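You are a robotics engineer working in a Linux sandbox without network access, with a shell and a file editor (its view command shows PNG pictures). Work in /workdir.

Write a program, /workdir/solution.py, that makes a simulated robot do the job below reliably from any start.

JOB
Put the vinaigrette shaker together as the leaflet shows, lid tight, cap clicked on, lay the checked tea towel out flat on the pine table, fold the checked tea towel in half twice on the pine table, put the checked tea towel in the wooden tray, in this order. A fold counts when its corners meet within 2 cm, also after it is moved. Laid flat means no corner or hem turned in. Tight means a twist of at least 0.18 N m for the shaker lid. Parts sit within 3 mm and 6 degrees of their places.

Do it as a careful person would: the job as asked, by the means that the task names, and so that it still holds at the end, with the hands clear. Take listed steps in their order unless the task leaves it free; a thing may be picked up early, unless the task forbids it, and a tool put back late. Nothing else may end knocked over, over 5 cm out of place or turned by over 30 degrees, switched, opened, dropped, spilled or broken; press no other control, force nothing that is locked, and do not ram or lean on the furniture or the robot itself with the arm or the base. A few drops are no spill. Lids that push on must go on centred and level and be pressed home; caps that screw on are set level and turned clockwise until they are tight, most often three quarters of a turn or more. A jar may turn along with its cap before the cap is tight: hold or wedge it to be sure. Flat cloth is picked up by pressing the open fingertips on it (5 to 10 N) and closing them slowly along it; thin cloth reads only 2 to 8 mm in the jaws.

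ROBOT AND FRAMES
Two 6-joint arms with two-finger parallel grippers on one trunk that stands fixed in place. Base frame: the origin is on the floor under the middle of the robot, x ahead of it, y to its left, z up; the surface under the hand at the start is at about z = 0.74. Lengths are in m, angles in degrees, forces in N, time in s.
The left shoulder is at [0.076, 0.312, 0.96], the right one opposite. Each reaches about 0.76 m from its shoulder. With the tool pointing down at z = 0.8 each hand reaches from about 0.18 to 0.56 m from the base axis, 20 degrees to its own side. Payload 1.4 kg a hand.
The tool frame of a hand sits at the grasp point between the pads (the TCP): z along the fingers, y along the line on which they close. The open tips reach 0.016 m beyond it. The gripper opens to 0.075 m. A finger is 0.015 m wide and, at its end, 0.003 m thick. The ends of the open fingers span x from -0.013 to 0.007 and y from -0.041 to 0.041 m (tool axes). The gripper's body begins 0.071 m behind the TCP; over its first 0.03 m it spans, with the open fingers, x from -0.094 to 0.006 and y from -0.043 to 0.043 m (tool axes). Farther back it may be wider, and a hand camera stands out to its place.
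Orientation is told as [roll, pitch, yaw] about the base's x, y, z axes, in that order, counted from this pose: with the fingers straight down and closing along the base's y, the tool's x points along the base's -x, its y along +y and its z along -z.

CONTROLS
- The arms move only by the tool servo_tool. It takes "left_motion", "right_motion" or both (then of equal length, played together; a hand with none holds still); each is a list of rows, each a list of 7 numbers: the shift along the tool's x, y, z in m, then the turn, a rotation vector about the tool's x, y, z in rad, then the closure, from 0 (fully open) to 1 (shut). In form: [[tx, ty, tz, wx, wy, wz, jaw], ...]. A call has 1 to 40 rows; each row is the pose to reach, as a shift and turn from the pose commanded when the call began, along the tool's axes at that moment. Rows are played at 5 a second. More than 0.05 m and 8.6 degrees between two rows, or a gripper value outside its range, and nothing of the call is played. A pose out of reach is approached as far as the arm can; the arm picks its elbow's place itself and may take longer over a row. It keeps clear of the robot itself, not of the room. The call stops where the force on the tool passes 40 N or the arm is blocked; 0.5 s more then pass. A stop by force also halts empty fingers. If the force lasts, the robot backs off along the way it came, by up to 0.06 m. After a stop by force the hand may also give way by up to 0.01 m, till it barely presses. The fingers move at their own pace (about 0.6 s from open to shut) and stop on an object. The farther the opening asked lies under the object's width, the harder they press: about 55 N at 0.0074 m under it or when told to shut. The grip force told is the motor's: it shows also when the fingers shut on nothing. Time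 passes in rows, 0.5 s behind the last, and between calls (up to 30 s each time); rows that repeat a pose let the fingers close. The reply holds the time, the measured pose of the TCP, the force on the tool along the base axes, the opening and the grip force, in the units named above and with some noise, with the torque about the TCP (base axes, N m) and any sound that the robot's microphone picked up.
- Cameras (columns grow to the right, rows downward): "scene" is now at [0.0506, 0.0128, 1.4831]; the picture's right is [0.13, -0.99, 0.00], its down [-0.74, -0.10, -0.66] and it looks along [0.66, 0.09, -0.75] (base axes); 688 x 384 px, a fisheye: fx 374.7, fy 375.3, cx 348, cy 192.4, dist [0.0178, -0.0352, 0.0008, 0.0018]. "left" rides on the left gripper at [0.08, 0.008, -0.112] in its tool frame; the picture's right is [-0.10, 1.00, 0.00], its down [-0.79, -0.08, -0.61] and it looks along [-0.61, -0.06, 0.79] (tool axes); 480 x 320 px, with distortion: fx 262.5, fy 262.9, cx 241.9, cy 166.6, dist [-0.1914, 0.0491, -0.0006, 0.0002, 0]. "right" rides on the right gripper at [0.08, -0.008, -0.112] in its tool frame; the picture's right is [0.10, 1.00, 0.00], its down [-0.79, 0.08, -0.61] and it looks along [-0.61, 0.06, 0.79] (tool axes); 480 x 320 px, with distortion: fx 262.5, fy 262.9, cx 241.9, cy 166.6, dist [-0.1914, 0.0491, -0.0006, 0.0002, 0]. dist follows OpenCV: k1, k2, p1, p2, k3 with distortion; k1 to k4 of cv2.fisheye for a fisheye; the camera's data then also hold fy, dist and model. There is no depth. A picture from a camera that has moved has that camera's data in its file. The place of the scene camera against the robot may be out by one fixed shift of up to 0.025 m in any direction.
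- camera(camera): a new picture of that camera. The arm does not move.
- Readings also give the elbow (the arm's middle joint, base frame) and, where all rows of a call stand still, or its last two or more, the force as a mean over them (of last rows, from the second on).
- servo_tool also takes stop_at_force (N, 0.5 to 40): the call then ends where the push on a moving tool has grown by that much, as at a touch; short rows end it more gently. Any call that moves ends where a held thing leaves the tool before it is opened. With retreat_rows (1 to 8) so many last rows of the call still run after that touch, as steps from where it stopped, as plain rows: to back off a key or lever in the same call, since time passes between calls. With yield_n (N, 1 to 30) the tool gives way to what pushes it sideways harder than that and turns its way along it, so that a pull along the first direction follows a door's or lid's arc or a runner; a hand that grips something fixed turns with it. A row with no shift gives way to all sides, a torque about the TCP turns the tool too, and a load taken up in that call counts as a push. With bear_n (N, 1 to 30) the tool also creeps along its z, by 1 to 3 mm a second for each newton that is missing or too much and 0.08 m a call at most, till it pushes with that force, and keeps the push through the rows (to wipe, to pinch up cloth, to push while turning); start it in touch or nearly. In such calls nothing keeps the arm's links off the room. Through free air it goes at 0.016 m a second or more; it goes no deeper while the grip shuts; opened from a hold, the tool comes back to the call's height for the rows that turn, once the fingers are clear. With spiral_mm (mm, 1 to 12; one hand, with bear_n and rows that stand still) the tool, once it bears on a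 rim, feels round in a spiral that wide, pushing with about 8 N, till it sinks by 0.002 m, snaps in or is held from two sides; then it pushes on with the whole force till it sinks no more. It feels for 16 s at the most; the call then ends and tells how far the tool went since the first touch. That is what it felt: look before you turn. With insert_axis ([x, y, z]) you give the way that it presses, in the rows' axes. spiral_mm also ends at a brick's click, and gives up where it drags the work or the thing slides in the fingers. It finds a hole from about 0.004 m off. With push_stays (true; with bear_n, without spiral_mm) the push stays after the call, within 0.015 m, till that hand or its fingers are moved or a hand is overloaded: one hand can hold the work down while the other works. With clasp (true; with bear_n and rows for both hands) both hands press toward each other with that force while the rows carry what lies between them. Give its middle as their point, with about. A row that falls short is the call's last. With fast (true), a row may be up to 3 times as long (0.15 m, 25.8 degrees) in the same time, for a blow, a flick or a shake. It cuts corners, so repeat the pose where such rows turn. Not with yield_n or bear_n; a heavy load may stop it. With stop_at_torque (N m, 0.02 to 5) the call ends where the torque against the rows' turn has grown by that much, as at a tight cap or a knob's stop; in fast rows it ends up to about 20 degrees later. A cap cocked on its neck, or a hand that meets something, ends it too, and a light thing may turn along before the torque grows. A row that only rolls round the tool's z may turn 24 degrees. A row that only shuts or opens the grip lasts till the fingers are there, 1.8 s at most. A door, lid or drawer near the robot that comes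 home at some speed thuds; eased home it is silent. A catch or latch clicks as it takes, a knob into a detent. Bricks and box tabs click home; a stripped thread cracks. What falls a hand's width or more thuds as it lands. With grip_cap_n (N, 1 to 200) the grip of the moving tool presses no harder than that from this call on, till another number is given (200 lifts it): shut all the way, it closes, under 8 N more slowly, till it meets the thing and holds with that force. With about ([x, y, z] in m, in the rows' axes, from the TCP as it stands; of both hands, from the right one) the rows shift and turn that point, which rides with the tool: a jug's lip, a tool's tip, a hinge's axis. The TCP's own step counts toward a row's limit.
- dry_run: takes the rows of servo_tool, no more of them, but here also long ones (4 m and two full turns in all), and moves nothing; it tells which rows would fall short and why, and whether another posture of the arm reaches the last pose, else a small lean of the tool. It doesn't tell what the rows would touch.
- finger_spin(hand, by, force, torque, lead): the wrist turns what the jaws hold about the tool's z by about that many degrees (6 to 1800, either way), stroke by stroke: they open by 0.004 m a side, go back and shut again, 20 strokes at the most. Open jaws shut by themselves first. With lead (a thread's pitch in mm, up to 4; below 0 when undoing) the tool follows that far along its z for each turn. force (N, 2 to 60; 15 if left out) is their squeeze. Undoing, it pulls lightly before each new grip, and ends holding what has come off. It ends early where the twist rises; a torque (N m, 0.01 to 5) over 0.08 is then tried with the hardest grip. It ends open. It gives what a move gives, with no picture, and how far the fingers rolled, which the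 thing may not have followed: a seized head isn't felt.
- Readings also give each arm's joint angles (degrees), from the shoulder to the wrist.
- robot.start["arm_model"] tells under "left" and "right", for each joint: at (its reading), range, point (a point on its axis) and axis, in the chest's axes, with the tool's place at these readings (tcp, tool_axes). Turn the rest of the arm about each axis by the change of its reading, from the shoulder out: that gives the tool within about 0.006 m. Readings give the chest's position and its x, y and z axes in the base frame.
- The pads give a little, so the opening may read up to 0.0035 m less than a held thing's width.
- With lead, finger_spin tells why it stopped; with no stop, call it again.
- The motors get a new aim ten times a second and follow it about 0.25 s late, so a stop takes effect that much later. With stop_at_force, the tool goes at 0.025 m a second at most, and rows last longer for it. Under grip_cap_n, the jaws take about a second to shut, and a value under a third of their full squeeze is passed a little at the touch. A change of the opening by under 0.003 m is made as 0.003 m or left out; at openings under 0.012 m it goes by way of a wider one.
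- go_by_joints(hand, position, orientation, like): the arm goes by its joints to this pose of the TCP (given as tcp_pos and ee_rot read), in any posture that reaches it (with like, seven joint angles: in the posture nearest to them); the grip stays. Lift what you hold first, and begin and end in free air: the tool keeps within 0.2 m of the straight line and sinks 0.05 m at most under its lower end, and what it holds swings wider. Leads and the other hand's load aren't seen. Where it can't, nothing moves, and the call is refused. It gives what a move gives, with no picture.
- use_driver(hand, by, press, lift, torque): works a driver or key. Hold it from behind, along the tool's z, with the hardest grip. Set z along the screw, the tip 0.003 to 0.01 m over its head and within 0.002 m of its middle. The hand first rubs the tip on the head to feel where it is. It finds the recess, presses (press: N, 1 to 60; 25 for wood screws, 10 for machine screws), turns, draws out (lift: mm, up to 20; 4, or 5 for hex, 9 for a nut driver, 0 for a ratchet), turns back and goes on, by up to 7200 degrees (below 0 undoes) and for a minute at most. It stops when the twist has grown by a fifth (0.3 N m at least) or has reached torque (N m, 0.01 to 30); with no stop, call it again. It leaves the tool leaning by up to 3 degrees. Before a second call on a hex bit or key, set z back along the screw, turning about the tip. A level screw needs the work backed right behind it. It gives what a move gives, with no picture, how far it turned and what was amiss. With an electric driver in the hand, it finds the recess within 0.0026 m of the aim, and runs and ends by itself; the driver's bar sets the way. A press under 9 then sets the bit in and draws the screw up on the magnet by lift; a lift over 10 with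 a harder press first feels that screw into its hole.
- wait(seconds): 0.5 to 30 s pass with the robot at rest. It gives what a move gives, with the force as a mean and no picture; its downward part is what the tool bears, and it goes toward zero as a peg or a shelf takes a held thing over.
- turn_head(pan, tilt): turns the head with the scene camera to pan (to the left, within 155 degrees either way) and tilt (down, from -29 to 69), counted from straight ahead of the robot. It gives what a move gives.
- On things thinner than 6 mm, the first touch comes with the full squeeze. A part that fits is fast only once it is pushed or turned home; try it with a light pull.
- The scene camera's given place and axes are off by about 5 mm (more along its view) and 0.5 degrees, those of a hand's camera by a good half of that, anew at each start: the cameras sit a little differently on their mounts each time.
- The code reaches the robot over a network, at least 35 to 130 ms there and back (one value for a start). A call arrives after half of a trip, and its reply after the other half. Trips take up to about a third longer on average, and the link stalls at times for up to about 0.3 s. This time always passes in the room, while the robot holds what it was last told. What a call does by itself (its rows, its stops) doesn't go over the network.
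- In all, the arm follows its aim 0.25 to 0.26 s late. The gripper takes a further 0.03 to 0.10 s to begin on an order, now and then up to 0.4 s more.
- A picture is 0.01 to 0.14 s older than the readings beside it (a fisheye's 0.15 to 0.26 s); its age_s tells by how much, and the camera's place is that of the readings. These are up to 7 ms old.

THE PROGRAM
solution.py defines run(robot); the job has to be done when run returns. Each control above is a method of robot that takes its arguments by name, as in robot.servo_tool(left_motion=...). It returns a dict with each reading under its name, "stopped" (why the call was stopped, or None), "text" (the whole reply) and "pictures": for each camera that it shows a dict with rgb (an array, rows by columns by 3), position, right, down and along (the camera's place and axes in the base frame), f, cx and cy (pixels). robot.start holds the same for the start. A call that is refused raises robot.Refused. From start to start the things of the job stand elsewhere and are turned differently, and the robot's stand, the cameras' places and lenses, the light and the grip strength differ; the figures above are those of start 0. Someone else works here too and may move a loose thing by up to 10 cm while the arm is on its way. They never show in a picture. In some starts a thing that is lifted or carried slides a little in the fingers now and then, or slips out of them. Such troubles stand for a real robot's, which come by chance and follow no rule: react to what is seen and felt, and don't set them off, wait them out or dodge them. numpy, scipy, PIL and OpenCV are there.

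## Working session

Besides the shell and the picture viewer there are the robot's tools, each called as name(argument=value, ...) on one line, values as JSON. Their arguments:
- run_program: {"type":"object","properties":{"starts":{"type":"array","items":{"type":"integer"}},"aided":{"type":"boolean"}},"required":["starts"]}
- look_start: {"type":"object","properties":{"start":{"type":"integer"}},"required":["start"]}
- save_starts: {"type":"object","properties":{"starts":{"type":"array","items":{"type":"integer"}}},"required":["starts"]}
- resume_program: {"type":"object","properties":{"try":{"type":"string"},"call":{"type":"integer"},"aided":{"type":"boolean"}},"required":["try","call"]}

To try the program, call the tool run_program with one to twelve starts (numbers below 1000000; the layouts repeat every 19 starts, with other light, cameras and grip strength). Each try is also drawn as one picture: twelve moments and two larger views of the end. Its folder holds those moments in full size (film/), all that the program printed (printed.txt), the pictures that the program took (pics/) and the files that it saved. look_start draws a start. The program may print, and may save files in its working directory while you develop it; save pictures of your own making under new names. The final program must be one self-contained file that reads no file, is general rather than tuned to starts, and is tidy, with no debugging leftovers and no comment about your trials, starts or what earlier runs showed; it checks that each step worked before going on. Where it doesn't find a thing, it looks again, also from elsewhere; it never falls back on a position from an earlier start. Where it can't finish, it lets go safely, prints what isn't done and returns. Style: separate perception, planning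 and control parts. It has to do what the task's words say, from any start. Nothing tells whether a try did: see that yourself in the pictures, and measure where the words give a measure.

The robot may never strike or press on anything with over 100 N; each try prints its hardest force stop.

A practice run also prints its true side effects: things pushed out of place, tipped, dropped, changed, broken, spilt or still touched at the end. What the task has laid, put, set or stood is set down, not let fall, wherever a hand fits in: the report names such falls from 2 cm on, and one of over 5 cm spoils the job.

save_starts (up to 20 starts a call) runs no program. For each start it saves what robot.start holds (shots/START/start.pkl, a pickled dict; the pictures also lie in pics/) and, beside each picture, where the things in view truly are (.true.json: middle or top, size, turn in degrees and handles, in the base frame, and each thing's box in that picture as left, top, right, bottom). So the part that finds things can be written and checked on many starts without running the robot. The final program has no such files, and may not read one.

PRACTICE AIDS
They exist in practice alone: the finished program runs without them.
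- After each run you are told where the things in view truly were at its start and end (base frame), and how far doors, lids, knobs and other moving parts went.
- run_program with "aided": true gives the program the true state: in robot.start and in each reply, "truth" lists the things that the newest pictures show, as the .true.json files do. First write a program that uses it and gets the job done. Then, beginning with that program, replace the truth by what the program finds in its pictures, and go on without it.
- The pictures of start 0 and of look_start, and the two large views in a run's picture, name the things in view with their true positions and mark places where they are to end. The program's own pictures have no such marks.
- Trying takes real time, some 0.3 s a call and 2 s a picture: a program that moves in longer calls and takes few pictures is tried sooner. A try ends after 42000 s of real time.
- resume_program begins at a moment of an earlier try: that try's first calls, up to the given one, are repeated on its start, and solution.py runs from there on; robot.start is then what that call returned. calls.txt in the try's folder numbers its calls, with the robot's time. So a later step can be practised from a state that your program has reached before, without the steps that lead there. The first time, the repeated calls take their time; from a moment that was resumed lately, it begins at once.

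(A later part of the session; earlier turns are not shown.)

```bash
cd /workdir/dev; cat src/26_cloth.py; cat src/32_cloth_planning.py
```

```text
CLOTH = Grid((0.15, 0.72), (-0.76, 0.5), 0.002)
CLOTH_LEVEL = TABLE + 0.002
CHECK = 0.04


@dataclass
class Corner:
    """A corner of the cloth's outline: its tip, its bisector and the angle between its sides."""
    tip: np.ndarray
    inward: np.ndarray
    angle: float = 90


def contour_of(mask, grid):
    """The outline of a mask, anticlockwise, with a point every millimetre."""
    contours, _ = cv2.findContours(mask.astype(np.uint8), cv2.RETR_EXTERNAL, cv2.CHAIN_APPROX_NONE)
    if not contours or cv2.contourArea(max(contours, key=len)) * grid.cell ** 2 < 4e-4:
        return np.zeros((0, 2))
    points = ndimage.gaussian_filter1d(grid.place(max(contours, key=len)[:, 0, ::-1]), 1.2, axis=0, mode="wrap")
    points = np.vstack([points, points[:1]])
    marks = np.r_[0, np.cumsum(norm(np.diff(points, axis=0)))]
    points = np.array([np.interp(np.arange(0, marks[-1], 0.001), marks, column) for column in points.T]).T
    return points if cross2(points, np.roll(points, -1, 0)).sum() > 0 else points[::-1]


def line_through(points):
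    """A point on the line that fits the points best, and its direction from first to last."""
    way = np.linalg.svd(points - points.mean(0), full_matrices=False)[2][0]
    return points.mean(0), way * np.sign(way @ (points[-1] - points[0]))


def corners_of(contour, reach=35, bluntest=135):
    """The jutting corners of a contour, judged by `reach` millimetres of each side."""
    if len(contour) < 3 * reach:
        return []
    back, ahead = (unit(np.roll(contour, shift, 0) - contour) for shift in (reach, -reach))
    angles = np.degrees(np.arctan2(cross2(ahead, back), (ahead * back).sum(1))) % 360
    corners = []
    for index in np.flatnonzero((angles == ndimage.minimum_filter1d(angles, reach + 1, mode="wrap")) & (angles < bluntest)):
        (a, u), (b, v) = (line_through(contour.take(index + way * np.arange(6, reach + 1), 0, mode="wrap"))
                          for way in (1, -1))
        tip = a + u * cross2(b - a, v) / max(cross2(u, v), 1e-6)
        if norm(tip - contour[index]) > 0.008:
            tip, u, v = contour[index], ahead[index], back[index]
        corners.append(Corner(vec(tip, TABLE), vec(unit(u + v), 0), angle_between(u, v)))
    return corners


def checks_in(red, mask, grid):
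    """The middles of the red squares in which the towel's stripes cross."""
    red = ndimage.gaussian_filter(red, 0.0028 / grid.cell)
    peaks = np.argwhere((red == ndimage.maximum_filter(red, round(0.016 / grid.cell) | 1)) & mask & (red > 0.2))
    peaks = peaks[((peaks > 0) & (peaks < np.array(red.shape) - 1)).all(1)]
    if not len(peaks):
        return np.zeros((0, 2))
    peaks = peaks[red[tuple(peaks.T)] > 0.62 * np.percentile(red[tuple(peaks.T)], 80)]
    middle = red[tuple(peaks.T)]
    sides = np.array([[red[tuple((peaks + way * step).T)] for step in np.eye(2, dtype=int)] for way in (-1, 1)])
    return grid.place(peaks + ((sides[1] - sides[0]) / np.maximum(4 * middle - 2 * sides.sum(0), 1e-6)).T)


class Weave:
    """A run of checks that belong to one unbroken piece of the cloth, grown from one of them.

    `weft` holds their places on the cloth itself and `points` those on the table.
    """

    def __init__(self, checks, seed, yaw, slack=0.007):
        self.weft, self.points = np.zeros((0, 2)), np.zeros((0, 2))
        if not len(checks):
            return
        tree, self.axes = cKDTree(checks), np.array([heading(yaw)[:2], heading(yaw + 90)[:2]])
        taken = {(0, 0): tree.query(seed[:2])[1]}
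        while len(taken) > len(self.points):
            self.weft, self.points = CHECK * np.array(list(taken)), checks[list(taken.values())]
            for cell in sorted({(i + a, j + b) for i, j in taken for a, b in ((1, 0), (-1, 0), (0, 1), (0, -1))} - set(taken)):
                miss, index = tree.query(self.place(CHECK * vec(cell)))
                if miss < slack and index not in taken.values():
                    taken[cell] = index

    def _near(self, spot):
        """The affine map from the cloth to the table that holds about a spot on the cloth."""
        offsets = self.weft - spot
        weights = 1 / (1 + (norm(offsets) / 0.05) ** 4)
        design = np.c_[offsets, np.ones(len(offsets))]
        stiff = np.diag([1, 1, 0]) * 2e-4 * weights.max()
        return np.linalg.solve(design.T * weights @ design + stiff,
                               design.T * weights @ self.points + stiff[:, :2] @ self.axes)

    def place(self, spot):
        """Where a spot of the cloth lies on the table."""
        return self._near(spot)[2]

    def spot(self, place):
        """Which spot of the cloth lies at a place on the table."""
        spot = self.weft[np.argmin(norm(self.points - place[:2]))]
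        for _ in range(2):
            local = self._near(spot)
            spot = spot + np.linalg.solve(local[:2].T, place[:2] - local[2])
        return spot


class Cloth:
    """The towel as one view shows it, taken to lie on the table."""

    def __init__(self, view, layout, grid=CLOTH):
        colours = Colours(view)
        self.grid, self.mask = grid, layout.towel(view, grid)
        self.contour = contour_of(self.mask, grid)
        self.area = self.mask.sum() * grid.cell ** 2
        self.checks = checks_in(view.from_above(colours.red, grid, CLOTH_LEVEL), self.mask, grid)
        shown = view.from_above((~colours.dark).astype(np.float32), grid) > 0.9
        shown[[0, -1]] = shown[:, [0, -1]] = False
        self.shown = grown(shown, -round(0.006 / grid.cell))
        self.corners = [corner for corner in corners_of(self.contour) if self.shows(corner.tip[None])[0]]

    def shows(self, points):
        """Which of the points are in the picture and not behind a gripper."""
        return ndimage.map_coordinates(self.shown, self.grid.cells(points).T, order=0)

    def corner_near(self, guess, within):
        """The corner that is most like an expected one, or None."""
        return best((norm(corner.tip - guess.tip) + angle_between(corner.inward, guess.inward) / 3000, corner)
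                    for corner in self.corners
                    if norm(corner.tip - guess.tip) < within and angle_between(corner.inward, guess.inward) < 60)

    def edge_offset(self, start, along, outward, span, within=0.02):
        """How far the outline lies outward of an expected edge, over a span of its length; or None."""
        offsets = self.contour - start[:2]
        course = unit(np.roll(self.contour, -5, 0) - np.roll(self.contour, 5, 0))
        on_edge = (abs(offsets @ along[:2] - np.mean(span)) < np.ptp(span) / 2) & (abs(offsets @ outward[:2]) < within)
        on_edge &= (cross2(outward, course) > 0.85) & self.shows(self.contour)
        return np.median(offsets[on_edge] @ outward[:2]) if on_edge.sum() > 8 else None

    def corner_at(self, guess, within=0.02):
        """An expected square corner, moved onto each of its two sides that shows. Tells how many do."""
        sides = heading(bearing(guess.inward) + 45), heading(bearing(guess.inward) - 45)
        offsets = [self.edge_offset(guess.tip, along, -inward, (0.008, 0.045), within) for along, inward in (sides, sides[::-1])]
        shift = sum(-inward * (offset or 0) for inward, offset in zip(sides[::-1], offsets))
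        return replace(guess, tip=guess.tip + shift), sum(offset is not None for offset in offsets)

    def tip_toward(self, way, near=None, within=1.0):
        """The part of the outline that juts out farthest this way, or None."""
        points = self.contour if near is None else self.contour[norm(self.contour - near[:2]) < within]
        if not len(points):
            return None
        tip = vec(points[np.argmax(points @ way[:2])], TABLE)
        cells = self.grid.points(TABLE)[self.mask]
        return Corner(tip, unit(cells[norm(cells - tip) < 0.035].mean(0) - tip))

    def weave_at(self, corner, slack=0.007):
        """The checks that run on from a corner, along its sides."""
        return Weave(self.checks, corner.tip + 0.035 * corner.inward, bearing(corner.inward) - 45, slack)


def weave_yaw(checks, about):
    """The bearing of the stripes that run nearest to the bearing `about`."""
    pairs = cKDTree(checks).query_pairs(1.15 * CHECK, output_type="ndarray")
    steps = (checks[pairs[:, 1]] - checks[pairs[:, 0]]) @ (1, 1j)
    return about + wrap(np.angle((steps ** 4).sum(), deg=True) / 4 - about, 90)


class Sheet:
    """Cloth that lies as a rectangle, open or folded, measured on the weave of its top layer."""

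    def __init__(self, cloth, yaw):
        if len(cloth.checks) < 9:
            raise Trouble("the towel's checks do not show")
        self.cloth, self.yaw = cloth, weave_yaw(cloth.checks, yaw)
        self.weave = Weave(cloth.checks, cloth.checks.mean(0), self.yaw)
        rim = np.array([self.weave.spot(point) for point in cloth.contour[::3]])
        low, high = np.percentile(rim, (4, 96), axis=0)
        shares = (2 * rim - low - high) / (high - low)
        low, high = np.array([[np.median(rim[side * shares[:, axis] >= abs(shares).max(1), axis]) for axis in (0, 1)]
                              for side in (-1, 1)])
        self.middle, self.size = (low + high) / 2, high - low
        self.rim = rim - self.middle

    def at(self, along, across):
        """Where the spot lies that is so far from the middle, along the stripes of `yaw` and to their left."""
        return vec(self.weave.place(self.middle + (along, across)), TABLE)

    def corner(self, along, across):
        """The corner on these sides, each 1 or -1, of the middle."""
        tip = self.at(along * self.size[0] / 2, across * self.size[1] / 2)
        return Corner(tip, -unit(along * heading(self.yaw) + across * heading(self.yaw + 90)))

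    def seen_again(self, point, cloth):
        """Where a point of the sheet lies in a closer view of the cloth, or None if that view differs."""
        near = self.weave.points[norm(self.weave.points - point[:2]) < 0.075]
        if min(len(near), len(cloth.checks)) < 3:
            return None
        shifts = cloth.checks[cKDTree(cloth.checks).query(near)[1]] - near
        alike = shifts[norm(shifts - np.median(shifts, axis=0)) < 0.004]
        return point + vec(alike.mean(0), 0) if len(alike) >= 3 else None


def patch(point, reach=0.1):
    return Grid((point[0] - reach, point[0] + reach), (point[1] - reach, point[1] + reach), 0.001)


TIPS = vec(-0.001, 0, 0.016)
USUAL_TOWEL = (0.34, 0.48)


def plan_spread(layout, size=USUAL_TOWEL):
    """Where the towel is to lie, with a long hem toward the robot: off the tray, and off the board if it can be."""
    options, paper = [], cKDTree(WORKTOP.points(0)[layout.leaflet][:, :2])
    tray, board = (slab.outline(0.02)[0] for slab in (layout.tray, layout.board))
    for y, yaw in itertools.product(np.arange(-0.25, 0.1, 0.005), range(-8, 9, 2)):
        near = 0.217 + size[1] / 2 * abs(heading(yaw)[1])
        spread = Slab(vec(near + size[0] / 2, y), yaw, size)
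        wants = (3 * (0.03 - spread.distance(tray).min()), 0.025 - spread.distance(board).min(),
                 2 * (0.08 - paper.query(spread.outline(0.03)[0])[0].min()))
        options.append((np.square(np.maximum(wants, 0)).sum() + (yaw / 300) ** 2 + (y / 30) ** 2, spread))
    return best(options)


def room_beyond(layout, spread):
    """How far from the middle of its place, away from the robot, the towel may hang without touching the leaflet."""
    paper = (WORKTOP.points(0)[layout.leaflet][:, :2] - spread.centre) @ spread.axes.T
    ahead = paper[abs(paper[:, 1]) < spread.size[1] / 2 + 0.02, 0]
    return min(ahead.min(initial=1.0) - 0.015, 0.615 - spread.centre[0])


def tips_at(point, axes):
    """The tool's pose in which the fingertips stand on a point."""
    return Pose(point - axes @ TIPS + UP * 0.007 * abs(axes[2, 0]), axes)


def yaw_of(pose):
    """The yaw that a tool would have if it were swung to point down."""
    return bearing(-(rotation_between(pose.R[:, 2], -UP) @ pose.R[:, 0]))


@dataclass
class Station:
    """Where a hand that carries cloth is to have its fingertips, and its yaw.

    `lean` is the level vector, in degrees, along which it would like to point its fingers.
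    """
    point: np.ndarray
    yaw: float
    lean: np.ndarray

    def toward(self, other, share):
        return Station(*(a + (b - a) * share for a, b in zip(vars(self).values(), vars(other).values())))

    @property
    def fingers(self):
        return rotation(np.cross(self.lean, UP)) @ -UP


UPRIGHT = np.zeros(3)


def station_of(arm):
    """The station of an arm's target. The yaw is counted on from the arm's outward bearing."""
    pose, out = arm.target, arm.outward(arm.target.p)
    lean = unit(at_height(pose.R[:, 2], 0)) * angle_between(pose.R[:, 2], -UP)
    return Station(pose.to_base(TIPS), out + wrap(yaw_of(pose) - out), lean)


def subdivided(ways):
    """The ways, {arm: [Station]}, from where the arms are and in short steps that they take together."""
    ways = {arm: [station_of(arm)] + way for arm, way in ways.items()}
    counts = np.max([[math.ceil(max(norm(b.point - a.point) / 0.04, abs(b.yaw - a.yaw) / 15, 0.5))
                      for a, b in zip(way, way[1:])] for way in ways.values()], axis=0)
    return {arm: [a.toward(b, k / count) for a, b, count in zip(way, way[1:], counts) for k in range(1, count + 1)]
            for arm, way in ways.items()}


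def strain(arms, postures, stations):
    """How much {arm: joint angles} miss {arm: Station} and crowd the robot itself, as residuals."""
    residuals, postures = [], {arm: postures.get(arm, arm.goal) for arm in arms}
    for arm, station in stations.items():
        pose = arm.chain.true_pose(postures[arm], arm.errors)
        body = pose.to_base(BODY_CORNERS)
        residuals += [(pose.to_base(TIPS) - station.point) / 0.0002, wrap(yaw_of(pose) - station.yaw) / 2,
                      (pose.R[:, 2] - station.fingers) / 0.4,
                      np.maximum(10 - np.minimum(postures[arm] - Chain.LOW, Chain.HIGH - postures[arm]), 0) / 1.5,
                      np.maximum(0.012 - body_gaps(arm.chain.balls(postures[arm])), 0) / 0.002,
                      np.maximum(0.012 - np.minimum(platform_gaps(body), body[:, 2] - TABLE - TRAY_HEIGHT), 0) / 0.002]
    return vec(*residuals, np.maximum(0.036 - arm_gaps(postures), 0) / 0.004)


def plan_carry(arms, ways):
    """The poses along {arm: [Station]}. The hands lean as far as reach and the room between them call for."""
    tracks, routes, count = subdivided(ways), {arm: [] for arm in ways}, len(ways)
    low, high = np.tile(Chain.LOW + 2, count), np.tile(Chain.HIGH - 2, count)
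    joints = np.clip(vec(*(arm.goal for arm in tracks)), low + 0.1, high - 0.1)
    for stations in zip(*tracks.values()):
        stations, last = dict(zip(tracks, stations)), joints
        joints = least_squares(lambda q: vec(strain(arms, dict(zip(tracks, q.reshape(-1, 6))), stations), (q - last) / 40),
                               last, bounds=(low, high), x_scale=10, ftol=1e-3, max_nfev=25).x
        for (arm, station), q in zip(stations.items(), joints.reshape(-1, 6)):
            routes[arm].append(arm.chain.true_pose(q, arm.errors))
            if norm(routes[arm][-1].to_base(TIPS) - station.point) > 0.03:
                raise Trouble(f"the {arm.name} arm does not reach {np.round(station.point, 2)}")
    return routes


def plan_pinch(arms, arm, point, yaws, room, gap):
    """A pose with both fingertips level on a point, at one of the yaws, a list of (cost, yaw); or None."""
    options, point = [], at_height(point, TABLE + BOARD_HEIGHT * (room.layout.board.distance(point) < gap / 3))
    for (cost, yaw), pitch in itertools.product(yaws, (0, 8, -8, 16, -16, 24, -24, 32, -32, 40, -40)):
        pose = tips_at(point, tool_axes(yaw, pitch))
        cost += abs(pitch) / 16 + awkwardness(arm, pose, room, gap)
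        if cost < math.inf:
            spare = min(arm_gap(arms, {arm: each}) for each in (pose, pose.raised(0.04)))
            options.append((cost + 8 * max(1 - spare / 0.04, 0) if spare > 0.005 else math.inf, pose))
    return best(options)


def astride(corner, facing=None):
    """The yaws at which the fingers stand on either side of a corner; by choice with the camera
    over the cloth if `facing` is true, and on the other side if it is false."""
    inward = bearing(corner.inward)
    return [(abs(turn) / 12 + 6 * (facing is not None and facing != (side == 180)), inward + side + turn)
            for side in (0, 180) for turn in (0, 15, -15, 30, -30, 45, -45)]


@dataclass
class Bite:
    """How a corner is taken. One fingertip pins it, `depth` in from the hem that is to be carried and `side` in
    from the other; the second, `gap` away, pushes the cloth up against it, `slant` degrees off square to that hem."""
    depth: float
    side: float
    slant: float
    gap: float

    def pin(self, corner, normal):
        """The pinned place, given the bearing that leads from the carried hem into the cloth."""
        return corner.tip + self.depth * heading(normal) + self.side * heading(normal + 90 * handedness(corner, normal))

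    def way(self, corner, normal):
        return heading(normal + self.slant * handedness(corner, normal))


def handedness(corner, normal):
    return np.sign(wrap(bearing(corner.inward) - normal))


SQUARE, SKEW, SIDEWAYS = Bite(0.044, 0.022, 0, 0.056), Bite(0.039, 0.039, 45, 0.062), Bite(0.022, 0.044, 90, 0.056)


def draping(height, tension=0.045):
    """How far short of its end a hand is that holds cloth at this height without dragging what lies already."""
    hanging = math.sqrt(height * height + 2 * height * tension)
    return hanging - tension * math.asinh(hanging / tension)


def laying(length, tension=0.012):
    """The (distance, height) stations of a hand that lays hanging cloth of this length out from its free hem."""
    heights = [height for height in np.arange(length - 0.03, 0.02, -0.045)]
    return [(-0.02, length + 0.025)] + [(length - draping(height, tension), height) for height in heights]
```

```bash
cd /workdir/dev; cat xv.py; cat xu.py | head -60
```

```text
def resume(robot):
    rig,(layout,parts,extra)=restore(robot,BLOB); job=Folder(rig,layout,parts.values()); job.parts=parts; job.extra=extra; return job
def cp(job,name,extra=None): checkpoint(name,job.rig,(job.layout,job.parts,extra))
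def away(job,name):
    c=job.survey(); trace(name,*gaps(),level=0); cp(job,name); return c
def sheet(job,yaw=0):
    S=Sheet(job.survey(),yaw); trace('sheet',mm(S.size),round(S.yaw,1),mm(S.at(0,0))); return S
def roll_of(pose): return math.degrees(pose.R[2,1])
def rolled(pose,angle): return pose.turned(rotation(unit(np.cross(pose.R[:,1],UP))*angle),pose.to_base(TIPS))
def lever(arm):
    pose=arm.pose; return (arm.torque-np.cross(pose.R@TIPS,arm.force))@unit(np.cross(pose.R[:,1],UP))/max(arm.force[2],3)
def press(job,poses,force):
    rig=job.rig; low={a:p.raised(0.004) for a,p in poses.items()}; pushes={a:0.0 for a in poses}
    rig.straight(low,pace=0.006,free=False)
    for _ in range(7):
        light=[a for a in poses if a.force[2]<force-2]
        if not light: break
        for a in light: pushes[a]+=min(force-a.force[2],4 if a.force[2]<3 else 7)
        rig.follow({a:[low[a]] for a in light},least=2,push={a:-UP*pushes[a] for a in light})
    for a,p in poses.items(): job.sag[a]=a.pose.p[2]-p.p[2]
    trace('pressed',[(mm(a.pose.p-p.p),round(a.force[2],1)) for a,p in poses.items()])
def level(job,arms,gap):
    bounds={a:[-math.inf,math.inf] for a in arms}; last={a:0 for a in arms}; log={a:[] for a in arms}
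    for _ in range(9):
        goals={}
        for a in arms:
            lv,roll=lever(a),roll_of(a.pose); log[a].append((round(roll,2),mm(lv)))
            if abs(lv)<0.22*gap: continue
            way=np.sign(lv); bounds[a][int(lv<0)]=roll
            step=np.clip((bounds[a][int(lv>0)]-roll)*way/2,0.2,0.8*min(abs(lv)/(gap/2),1)**2+0.1)+0.3*(way!=last[a]); last[a]=way
            goals[a]=rolled(a.target,way*step)
        if not goals: break
        job.rig.nudge(goals)
    for a in arms: trace('level',a.name,str(log[a]).replace('np.float64',''),round(a.force[2],1))

def spot_in(S,spot,cloth):
    guess=S.at(*spot)
    if len(cloth.checks)<4: return None
    miss,index=cKDTree(cloth.checks).query(S.weave.points); k=np.argmin(norm(S.weave.points-guess[:2])+2*miss)
    weave=Weave(cloth.checks,cloth.checks[index[k]],S.yaw)
    if len(weave.points)<4 or miss[k]>0.024: return None
    return vec(weave.place(S.middle+spot-S.weave.weft[k]),TABLE)
def ridge_poses(arm,point,inward,room,gap,pitch=0,firm=22):
    poses=[(((p*way-pitch)/firm)**2,tips_at(point,tool_axes(inward+90-90*way,p))) for way in (1,-1) for p in range(-42,43,3)]
    return sorted(((total,pose) for cost,pose in poses if (total:=cost+0.5*awkwardness(arm,pose,room,gap))<math.inf),key=lambda o:o[0])
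def give_way(arms,holder,poses):
    st=station_of(holder); other=[a for a in arms if a is not holder][0]; qs=[other.joints_for(p) for p in poses]
    q=least_squares(lambda q: vec(*[strain(arms,{holder:q,other:qo},{holder:st}) for qo in qs]),np.clip(holder.goal,Chain.LOW+2.1,Chain.HIGH-2.1),bounds=(Chain.LOW+2,Chain.HIGH-2),x_scale=10,ftol=1e-3,max_nfev=40).x
    return holder.chain.true_pose(q,holder.errors)
def take_ridges(job,S,grips,gap=0.056,force=9):
    """grips: {arm:(weft spot on the outline, bearing into the cloth, inset, pitch, firm)}"""
    rig=job.rig; points={a:S.at(*g[0])+heading(g[1])*g[2] for a,g in grips.items()}
    poses={a:ridge_poses(a,points[a],g[1],job.room,gap,*g[3:])[0][1] for a,g in grips.items()}; high={a:overhead(a,p,p.p[2]+0.065) for a,p in poses.items()}
    for holder in job.holding:
        (arm,pose),=poses.items(); aside=give_way(rig.arms,holder,[pose,high[arm]]); trace('aside',round(angle_between(aside.R[:,2],holder.target.R[:,2])),mm(arm_gap(rig.arms,{holder:aside,arm:pose})),mm(arm_gap(rig.arms,{holder:aside,arm:high[arm]})))
        rig.straight({holder:aside},pace=0.012)
    rig.follow({a:[overhead(a,p.shifted(vec(0,0.08*a.side,0))),high[a]] for a,p in poses.items()},hold=3,gap=WIDEST,grip_cap_n=200)
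    for arm,(spot,inward,inset,*_) in grips.items():
        u=heading(inward); cloth=job.glance(arm,points[arm]); seen=spot_in(S,np.array(spot),cloth); miss=None if seen is None else mm(seen-S.at(*spot))
        seen=S.at(*spot) if seen is None else seen
        off=cloth.edge_offset(seen,heading(inward+90),-u,(-0.02,0.02),0.03); trace('seen',miss,'edge',off and mm(off),'yaw',round(yaw_of(poses[arm])),'pitch',round(math.degrees(math.asin(poses[arm].R[:,2]@u))))
        poses[arm]=poses[arm].shifted(seen+u*(inset-(off or 0))-points[arm])
    up={a:p.raised(0.02) for a,p in poses.items()}; rig.straight(up,pace=0.015,gap=gap); rig.settle(up,within=0.0015,tries=4); press(job,poses,force); level(job,list(poses),gap); c0=C()
    for a in poses: rig.look(a)
    trace('at',[mm(fingertips(a)-p.to_base(TIPS)) for a,p in poses.items()]); c0=C(); t0={a:fingertips(a) for a in poses}
    job.work_jaws({a:np.zeros(3) for a in poses},0); drift=[mm(fingertips(a)-t0[a]) for a in poses]; rig.straight({a:a.pose.raised(0.006) for a in poses},pace=0.01); job.holding|=set(poses)
    for a in poses: rig.look(a); job.leans[a]=station_of(a).lean
    trace([a.opening for a in poses],'drift',drift,'moved',mm((C()-c0)[:,:2])); job.check_grips()
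def uv(way):
    c=C(); return 'uv',mm((c-c[0])@np.array([heading(way),heading(way+90)]).T)[1:],'z',mm(c[:,2]-TABLE),'max',mm(norm(c[:,None]-c).max())
def lay(job,short,crease,way,floor=0.008,back=10,taut=0.004,pull=4,slant=2,end=0.025,mu=0.28,pace=0.012,release=True,name='fold'):
    """crease: where the crease's middle is to end; way: bearing of the laying"""
    rig=job.rig; L,R=rig.arms; starts={a:station_of(a) for a in rig.arms}; d=at_height(starts[L].point-starts[R].point,0); turn=wrap(way+90-bearing(d),180); T=rotation(UP*turn); half=T@unit(d)*(norm(d)+taut)/2; u=heading(way); top=short+0.03
    job.carry({a:[replace(s,point=at_height(s.point,TABLE+0.03+job.sag[a])+unit(d)*a.side*taut/2)] for a,s in starts.items()},hold=0,pace=0.008,push={a:unit(d)*a.side*pull for a in rig.arms})
    job.carry({a:[replace(s,point=at_height(s.point,TABLE+top+job.sag[a])+unit(d)*a.side*taut/2)] for a,s in starts.items()},hold=0,push={a:a.load for a in rig.arms})
    st=lambda a,ahead,h,b=0: Station(vec(crease,TABLE)+half*a.side+u*(ahead-short-end)+UP*(h+job.sag[a]),starts[a].yaw+turn,T@job.leans[a]-u*b)
    push={a:unit(half)*a.side*pull for a in rig.arms}
    job.carry({a:[st(a,-0.02*slant-0.005,top)] for a in rig.arms},hold=8,push=push); rig.look(L); rig.look(R); trace('hang',*uv(way),[mm(fingertips(a)[2]-TABLE-job.sag[a]) for a in rig.arms])
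    way_=[(-0.02*slant,short+0.02),(0.02*slant,short-0.02)]+[(short+end*(1-h/short)-draping(h,mu*(short-h)),h) for h in np.arange(short-0.045,0.025,-0.025)]+[(short+end,floor)]
    job.carry({a:[st(a,x,h,back*(1-h/short)) for x,h in way_] for a in rig.arms},pace=pace,push=push); rig.look(L); rig.look(R); trace('landed',*uv(way))
    if release: rig.relax(L,R); job.release(L,R); job.withdraw(); job.survey(); trace(name,*uv(way),level=0); cp(job,name)
def hold(job,S,axis,groups,d=0.0,name='held',**o):
    """axis: the weft axis that is halved; groups: [{arm:(side,inset,pitch,firm)}]"""
    job.leans={}
    def spot(side):
        s=np.zeros(2); s[axis]=d; s[1-axis]=side*S.size[1-axis]/2; return s
    for group in groups: take_ridges(job,S,{a:(spot(side),S.yaw+90*(1-axis)+(180 if side>0 else 0),*rest) for a,(side,*rest) in group.items()},**o)
    cp(job,name,([job.sag[a] for a in job.rig.arms],[job.leans[a] for a in job.rig.arms]))
def held(job):
    job.sag,job.leans=(dict(zip(job.rig.arms,x)) for x in job.extra); job.holding=set(job.rig.arms)
def fold1(job,d=0.005,way=70,crease=(0.42,0.05),**o):
    L,R=job.rig.arms; S=sheet(job); trace(*gaps())
    hold(job,S,1,[{L:(-1,0.012,0,22)},{R:(1,0.012,0,22)}],-d,'held1')
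    lay(job,0.49*S.size[1]-0.028,crease,way,name='fold1',**o)

def relay1(job,short=0.218,crease=(0.41,0.08),way=80,**o):
    held(job); lay(job,short,crease,way,name='fold1',**o)
def half_of(S,axis):
    e=np.eye(2)[axis]*S.size/2; return norm(S.at(*e)-S.at(*-e))/2
def fold2(job,d=0.0,way=-35,crease=(0.47,-0.10),inset=0.011,pitch=27,gap=0.056,**o):
    L,R=job.rig.arms; S=sheet(job); trace(*gaps(),half_of(S,0))
    hold(job,S,0,[{R:(-1,inset,pitch,6),L:(1,0.016,10,22)}],d,'held2',gap=gap)
    lay(job,half_of(S,0)-gap/2,crease,way,name='fold2',**o)

def relay2(job,short=0.147,crease=(0.47,-0.10),way=-35,**o):
    held(job); lay(job,short,crease,way,name='fold2',**o)
def resume(robot):
    rig,(layout,parts,extra)=restore(robot,BLOB); job=Folder(rig,layout,parts.values()); job.parts=parts; job.extra=extra; return job
def cp(job,name,extra=None): checkpoint(name,job.rig,(job.layout,job.parts,extra))
def away(job,name):
    c=job.survey(); trace(name,*gaps(),level=0); cp(job,name); return c
def sheet(job,yaw=0):
    S=Sheet(job.survey(),yaw); trace('sheet',mm(S.size),round(S.yaw,1),mm(S.at(0,0))); return S
def roll_of(pose): return math.degrees(pose.R[2,1])
def rolled(pose,angle): return pose.turned(rotation(unit(np.cross(pose.R[:,1],UP))*angle),pose.to_base(TIPS))
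def lever(arm):
    pose=arm.pose; return (arm.torque-np.cross(pose.R@TIPS,arm.force))@unit(np.cross(pose.R[:,1],UP))/max(arm.force[2],3)
def plan_pair(arms,spots,line,room,gap):
    options={}
    for arm,spot in spots.items():
        yaw=bearing(sum(spots.values())/2-spot); yaw=line+(0 if abs(wrap(yaw-line))<90 else 180)
        poses=[(pitch,tips_at(spot,tool_axes(yaw,pitch))) for pitch in range(-24,45,2)]
        options[arm]=[(cost,pose) for pitch,pose in poses if (cost:=0.3*awkwardness(arm,pose,room,gap)+(pitch/20)**4)<math.inf]
    for picks in sorted(itertools.product(*options.values()),key=lambda picks:sum(c for c,_ in picks)):
        poses=dict(zip(options,(p for _,p in picks)))
        if arm_gap(arms,poses)>0.027: return poses
    raise Trouble('no room for both hands')
def press(job,poses,force):
    rig=job.rig; low={a:p.raised(0.004) for a,p in poses.items()}; pushes={a:0.0 for a in poses}
    rig.straight(low,pace=0.006,free=False)
    for _ in range(7):
        light=[a for a in poses if a.force[2]<force-2]
        if not light: break
        for a in light: pushes[a]+=min(force-a.force[2],4 if a.force[2]<3 else 7)
        rig.follow({a:[low[a]] for a in light},least=2,push={a:-UP*pushes[a] for a in light})
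    for a,p in poses.items(): job.sag[a]=a.pose.p[2]-p.p[2]
    trace('pressed',[(mm(a.pose.p-p.p),round(a.force[2],1)) for a,p in poses.items()])
def level(job,arms,gap):
    bounds={a:[-math.inf,math.inf] for a in arms}; last={a:0 for a in arms}; log={a:[] for a in arms}
    for _ in range(9):
        goals={}
        for a in arms:
            lv,roll=lever(a),roll_of(a.pose); log[a].append((round(roll,2),mm(lv)))
            if abs(lv)<0.22*gap: continue
            way=np.sign(lv); bounds[a][int(lv<0)]=roll
            step=np.clip((bounds[a][int(lv>0)]-roll)*way/2,0.2,0.8*min(abs(lv)/(gap/2),1)**2+0.1)+0.3*(way!=last[a]); last[a]=way
            goals[a]=rolled(a.target,way*step)
        if not goals: break
        job.rig.nudge(goals)
    for a in arms: trace('level',a.name,str(log[a]).replace('np.float64',''),round(a.force[2],1))
def ridge2(job,S,spots,axis,gap=0.056,force=9):
    rig=job.rig; way=heading(S.yaw+90*axis); poses=plan_pair(rig.arms,spots,bearing(way)+90,job.room,gap)
    rig.follow({a:[overhead(a,p),p.raised(0.065)] for a,p in poses.items()},gap=WIDEST,grip_cap_n=200)
    for a in poses:
        seen=S.seen_again(spots[a],job.glance(a,spots[a]))
        if seen is not None: poses[a]=poses[a].shifted(seen-spots[a])
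    up={a:p.raised(0.02) for a,p in poses.items()}
    rig.straight(up,pace=0.015,gap=gap); rig.settle(up,within=0.002,tries=3)
    press(job,poses,force); level(job,list(poses),gap)
    job.work_jaws({a:np.zeros(3) for a in spots},0)
    rig.straight({a:a.pose.raised(0.006) for a in poses},pace=0.01)
    job.holding|=set(spots); trace([a.opening for a in spots]); job.check_grips()
def lay2(job,short,centre,way,turn=0,floor=0.008,back=10,taut=0.004,pull=4,slant=0.5,end=0.004,pace=0.012):
    rig=job.rig; L,R=rig.arms; starts={a:station_of(a) for a in rig.arms}; d=at_height(starts[L].point-starts[R].point,0); half=rotation(UP*turn)@unit(d)*(norm(d)+taut)/2
    job.carry({a:[replace(s,point=at_height(s.point,TABLE+0.03)+unit(d)*a.side*taut/2)] for a,s in starts.items()},hold=0,pace=0.008,push={a:unit(d)*a.side*pull for a in rig.arms})
    top=short+0.03
```

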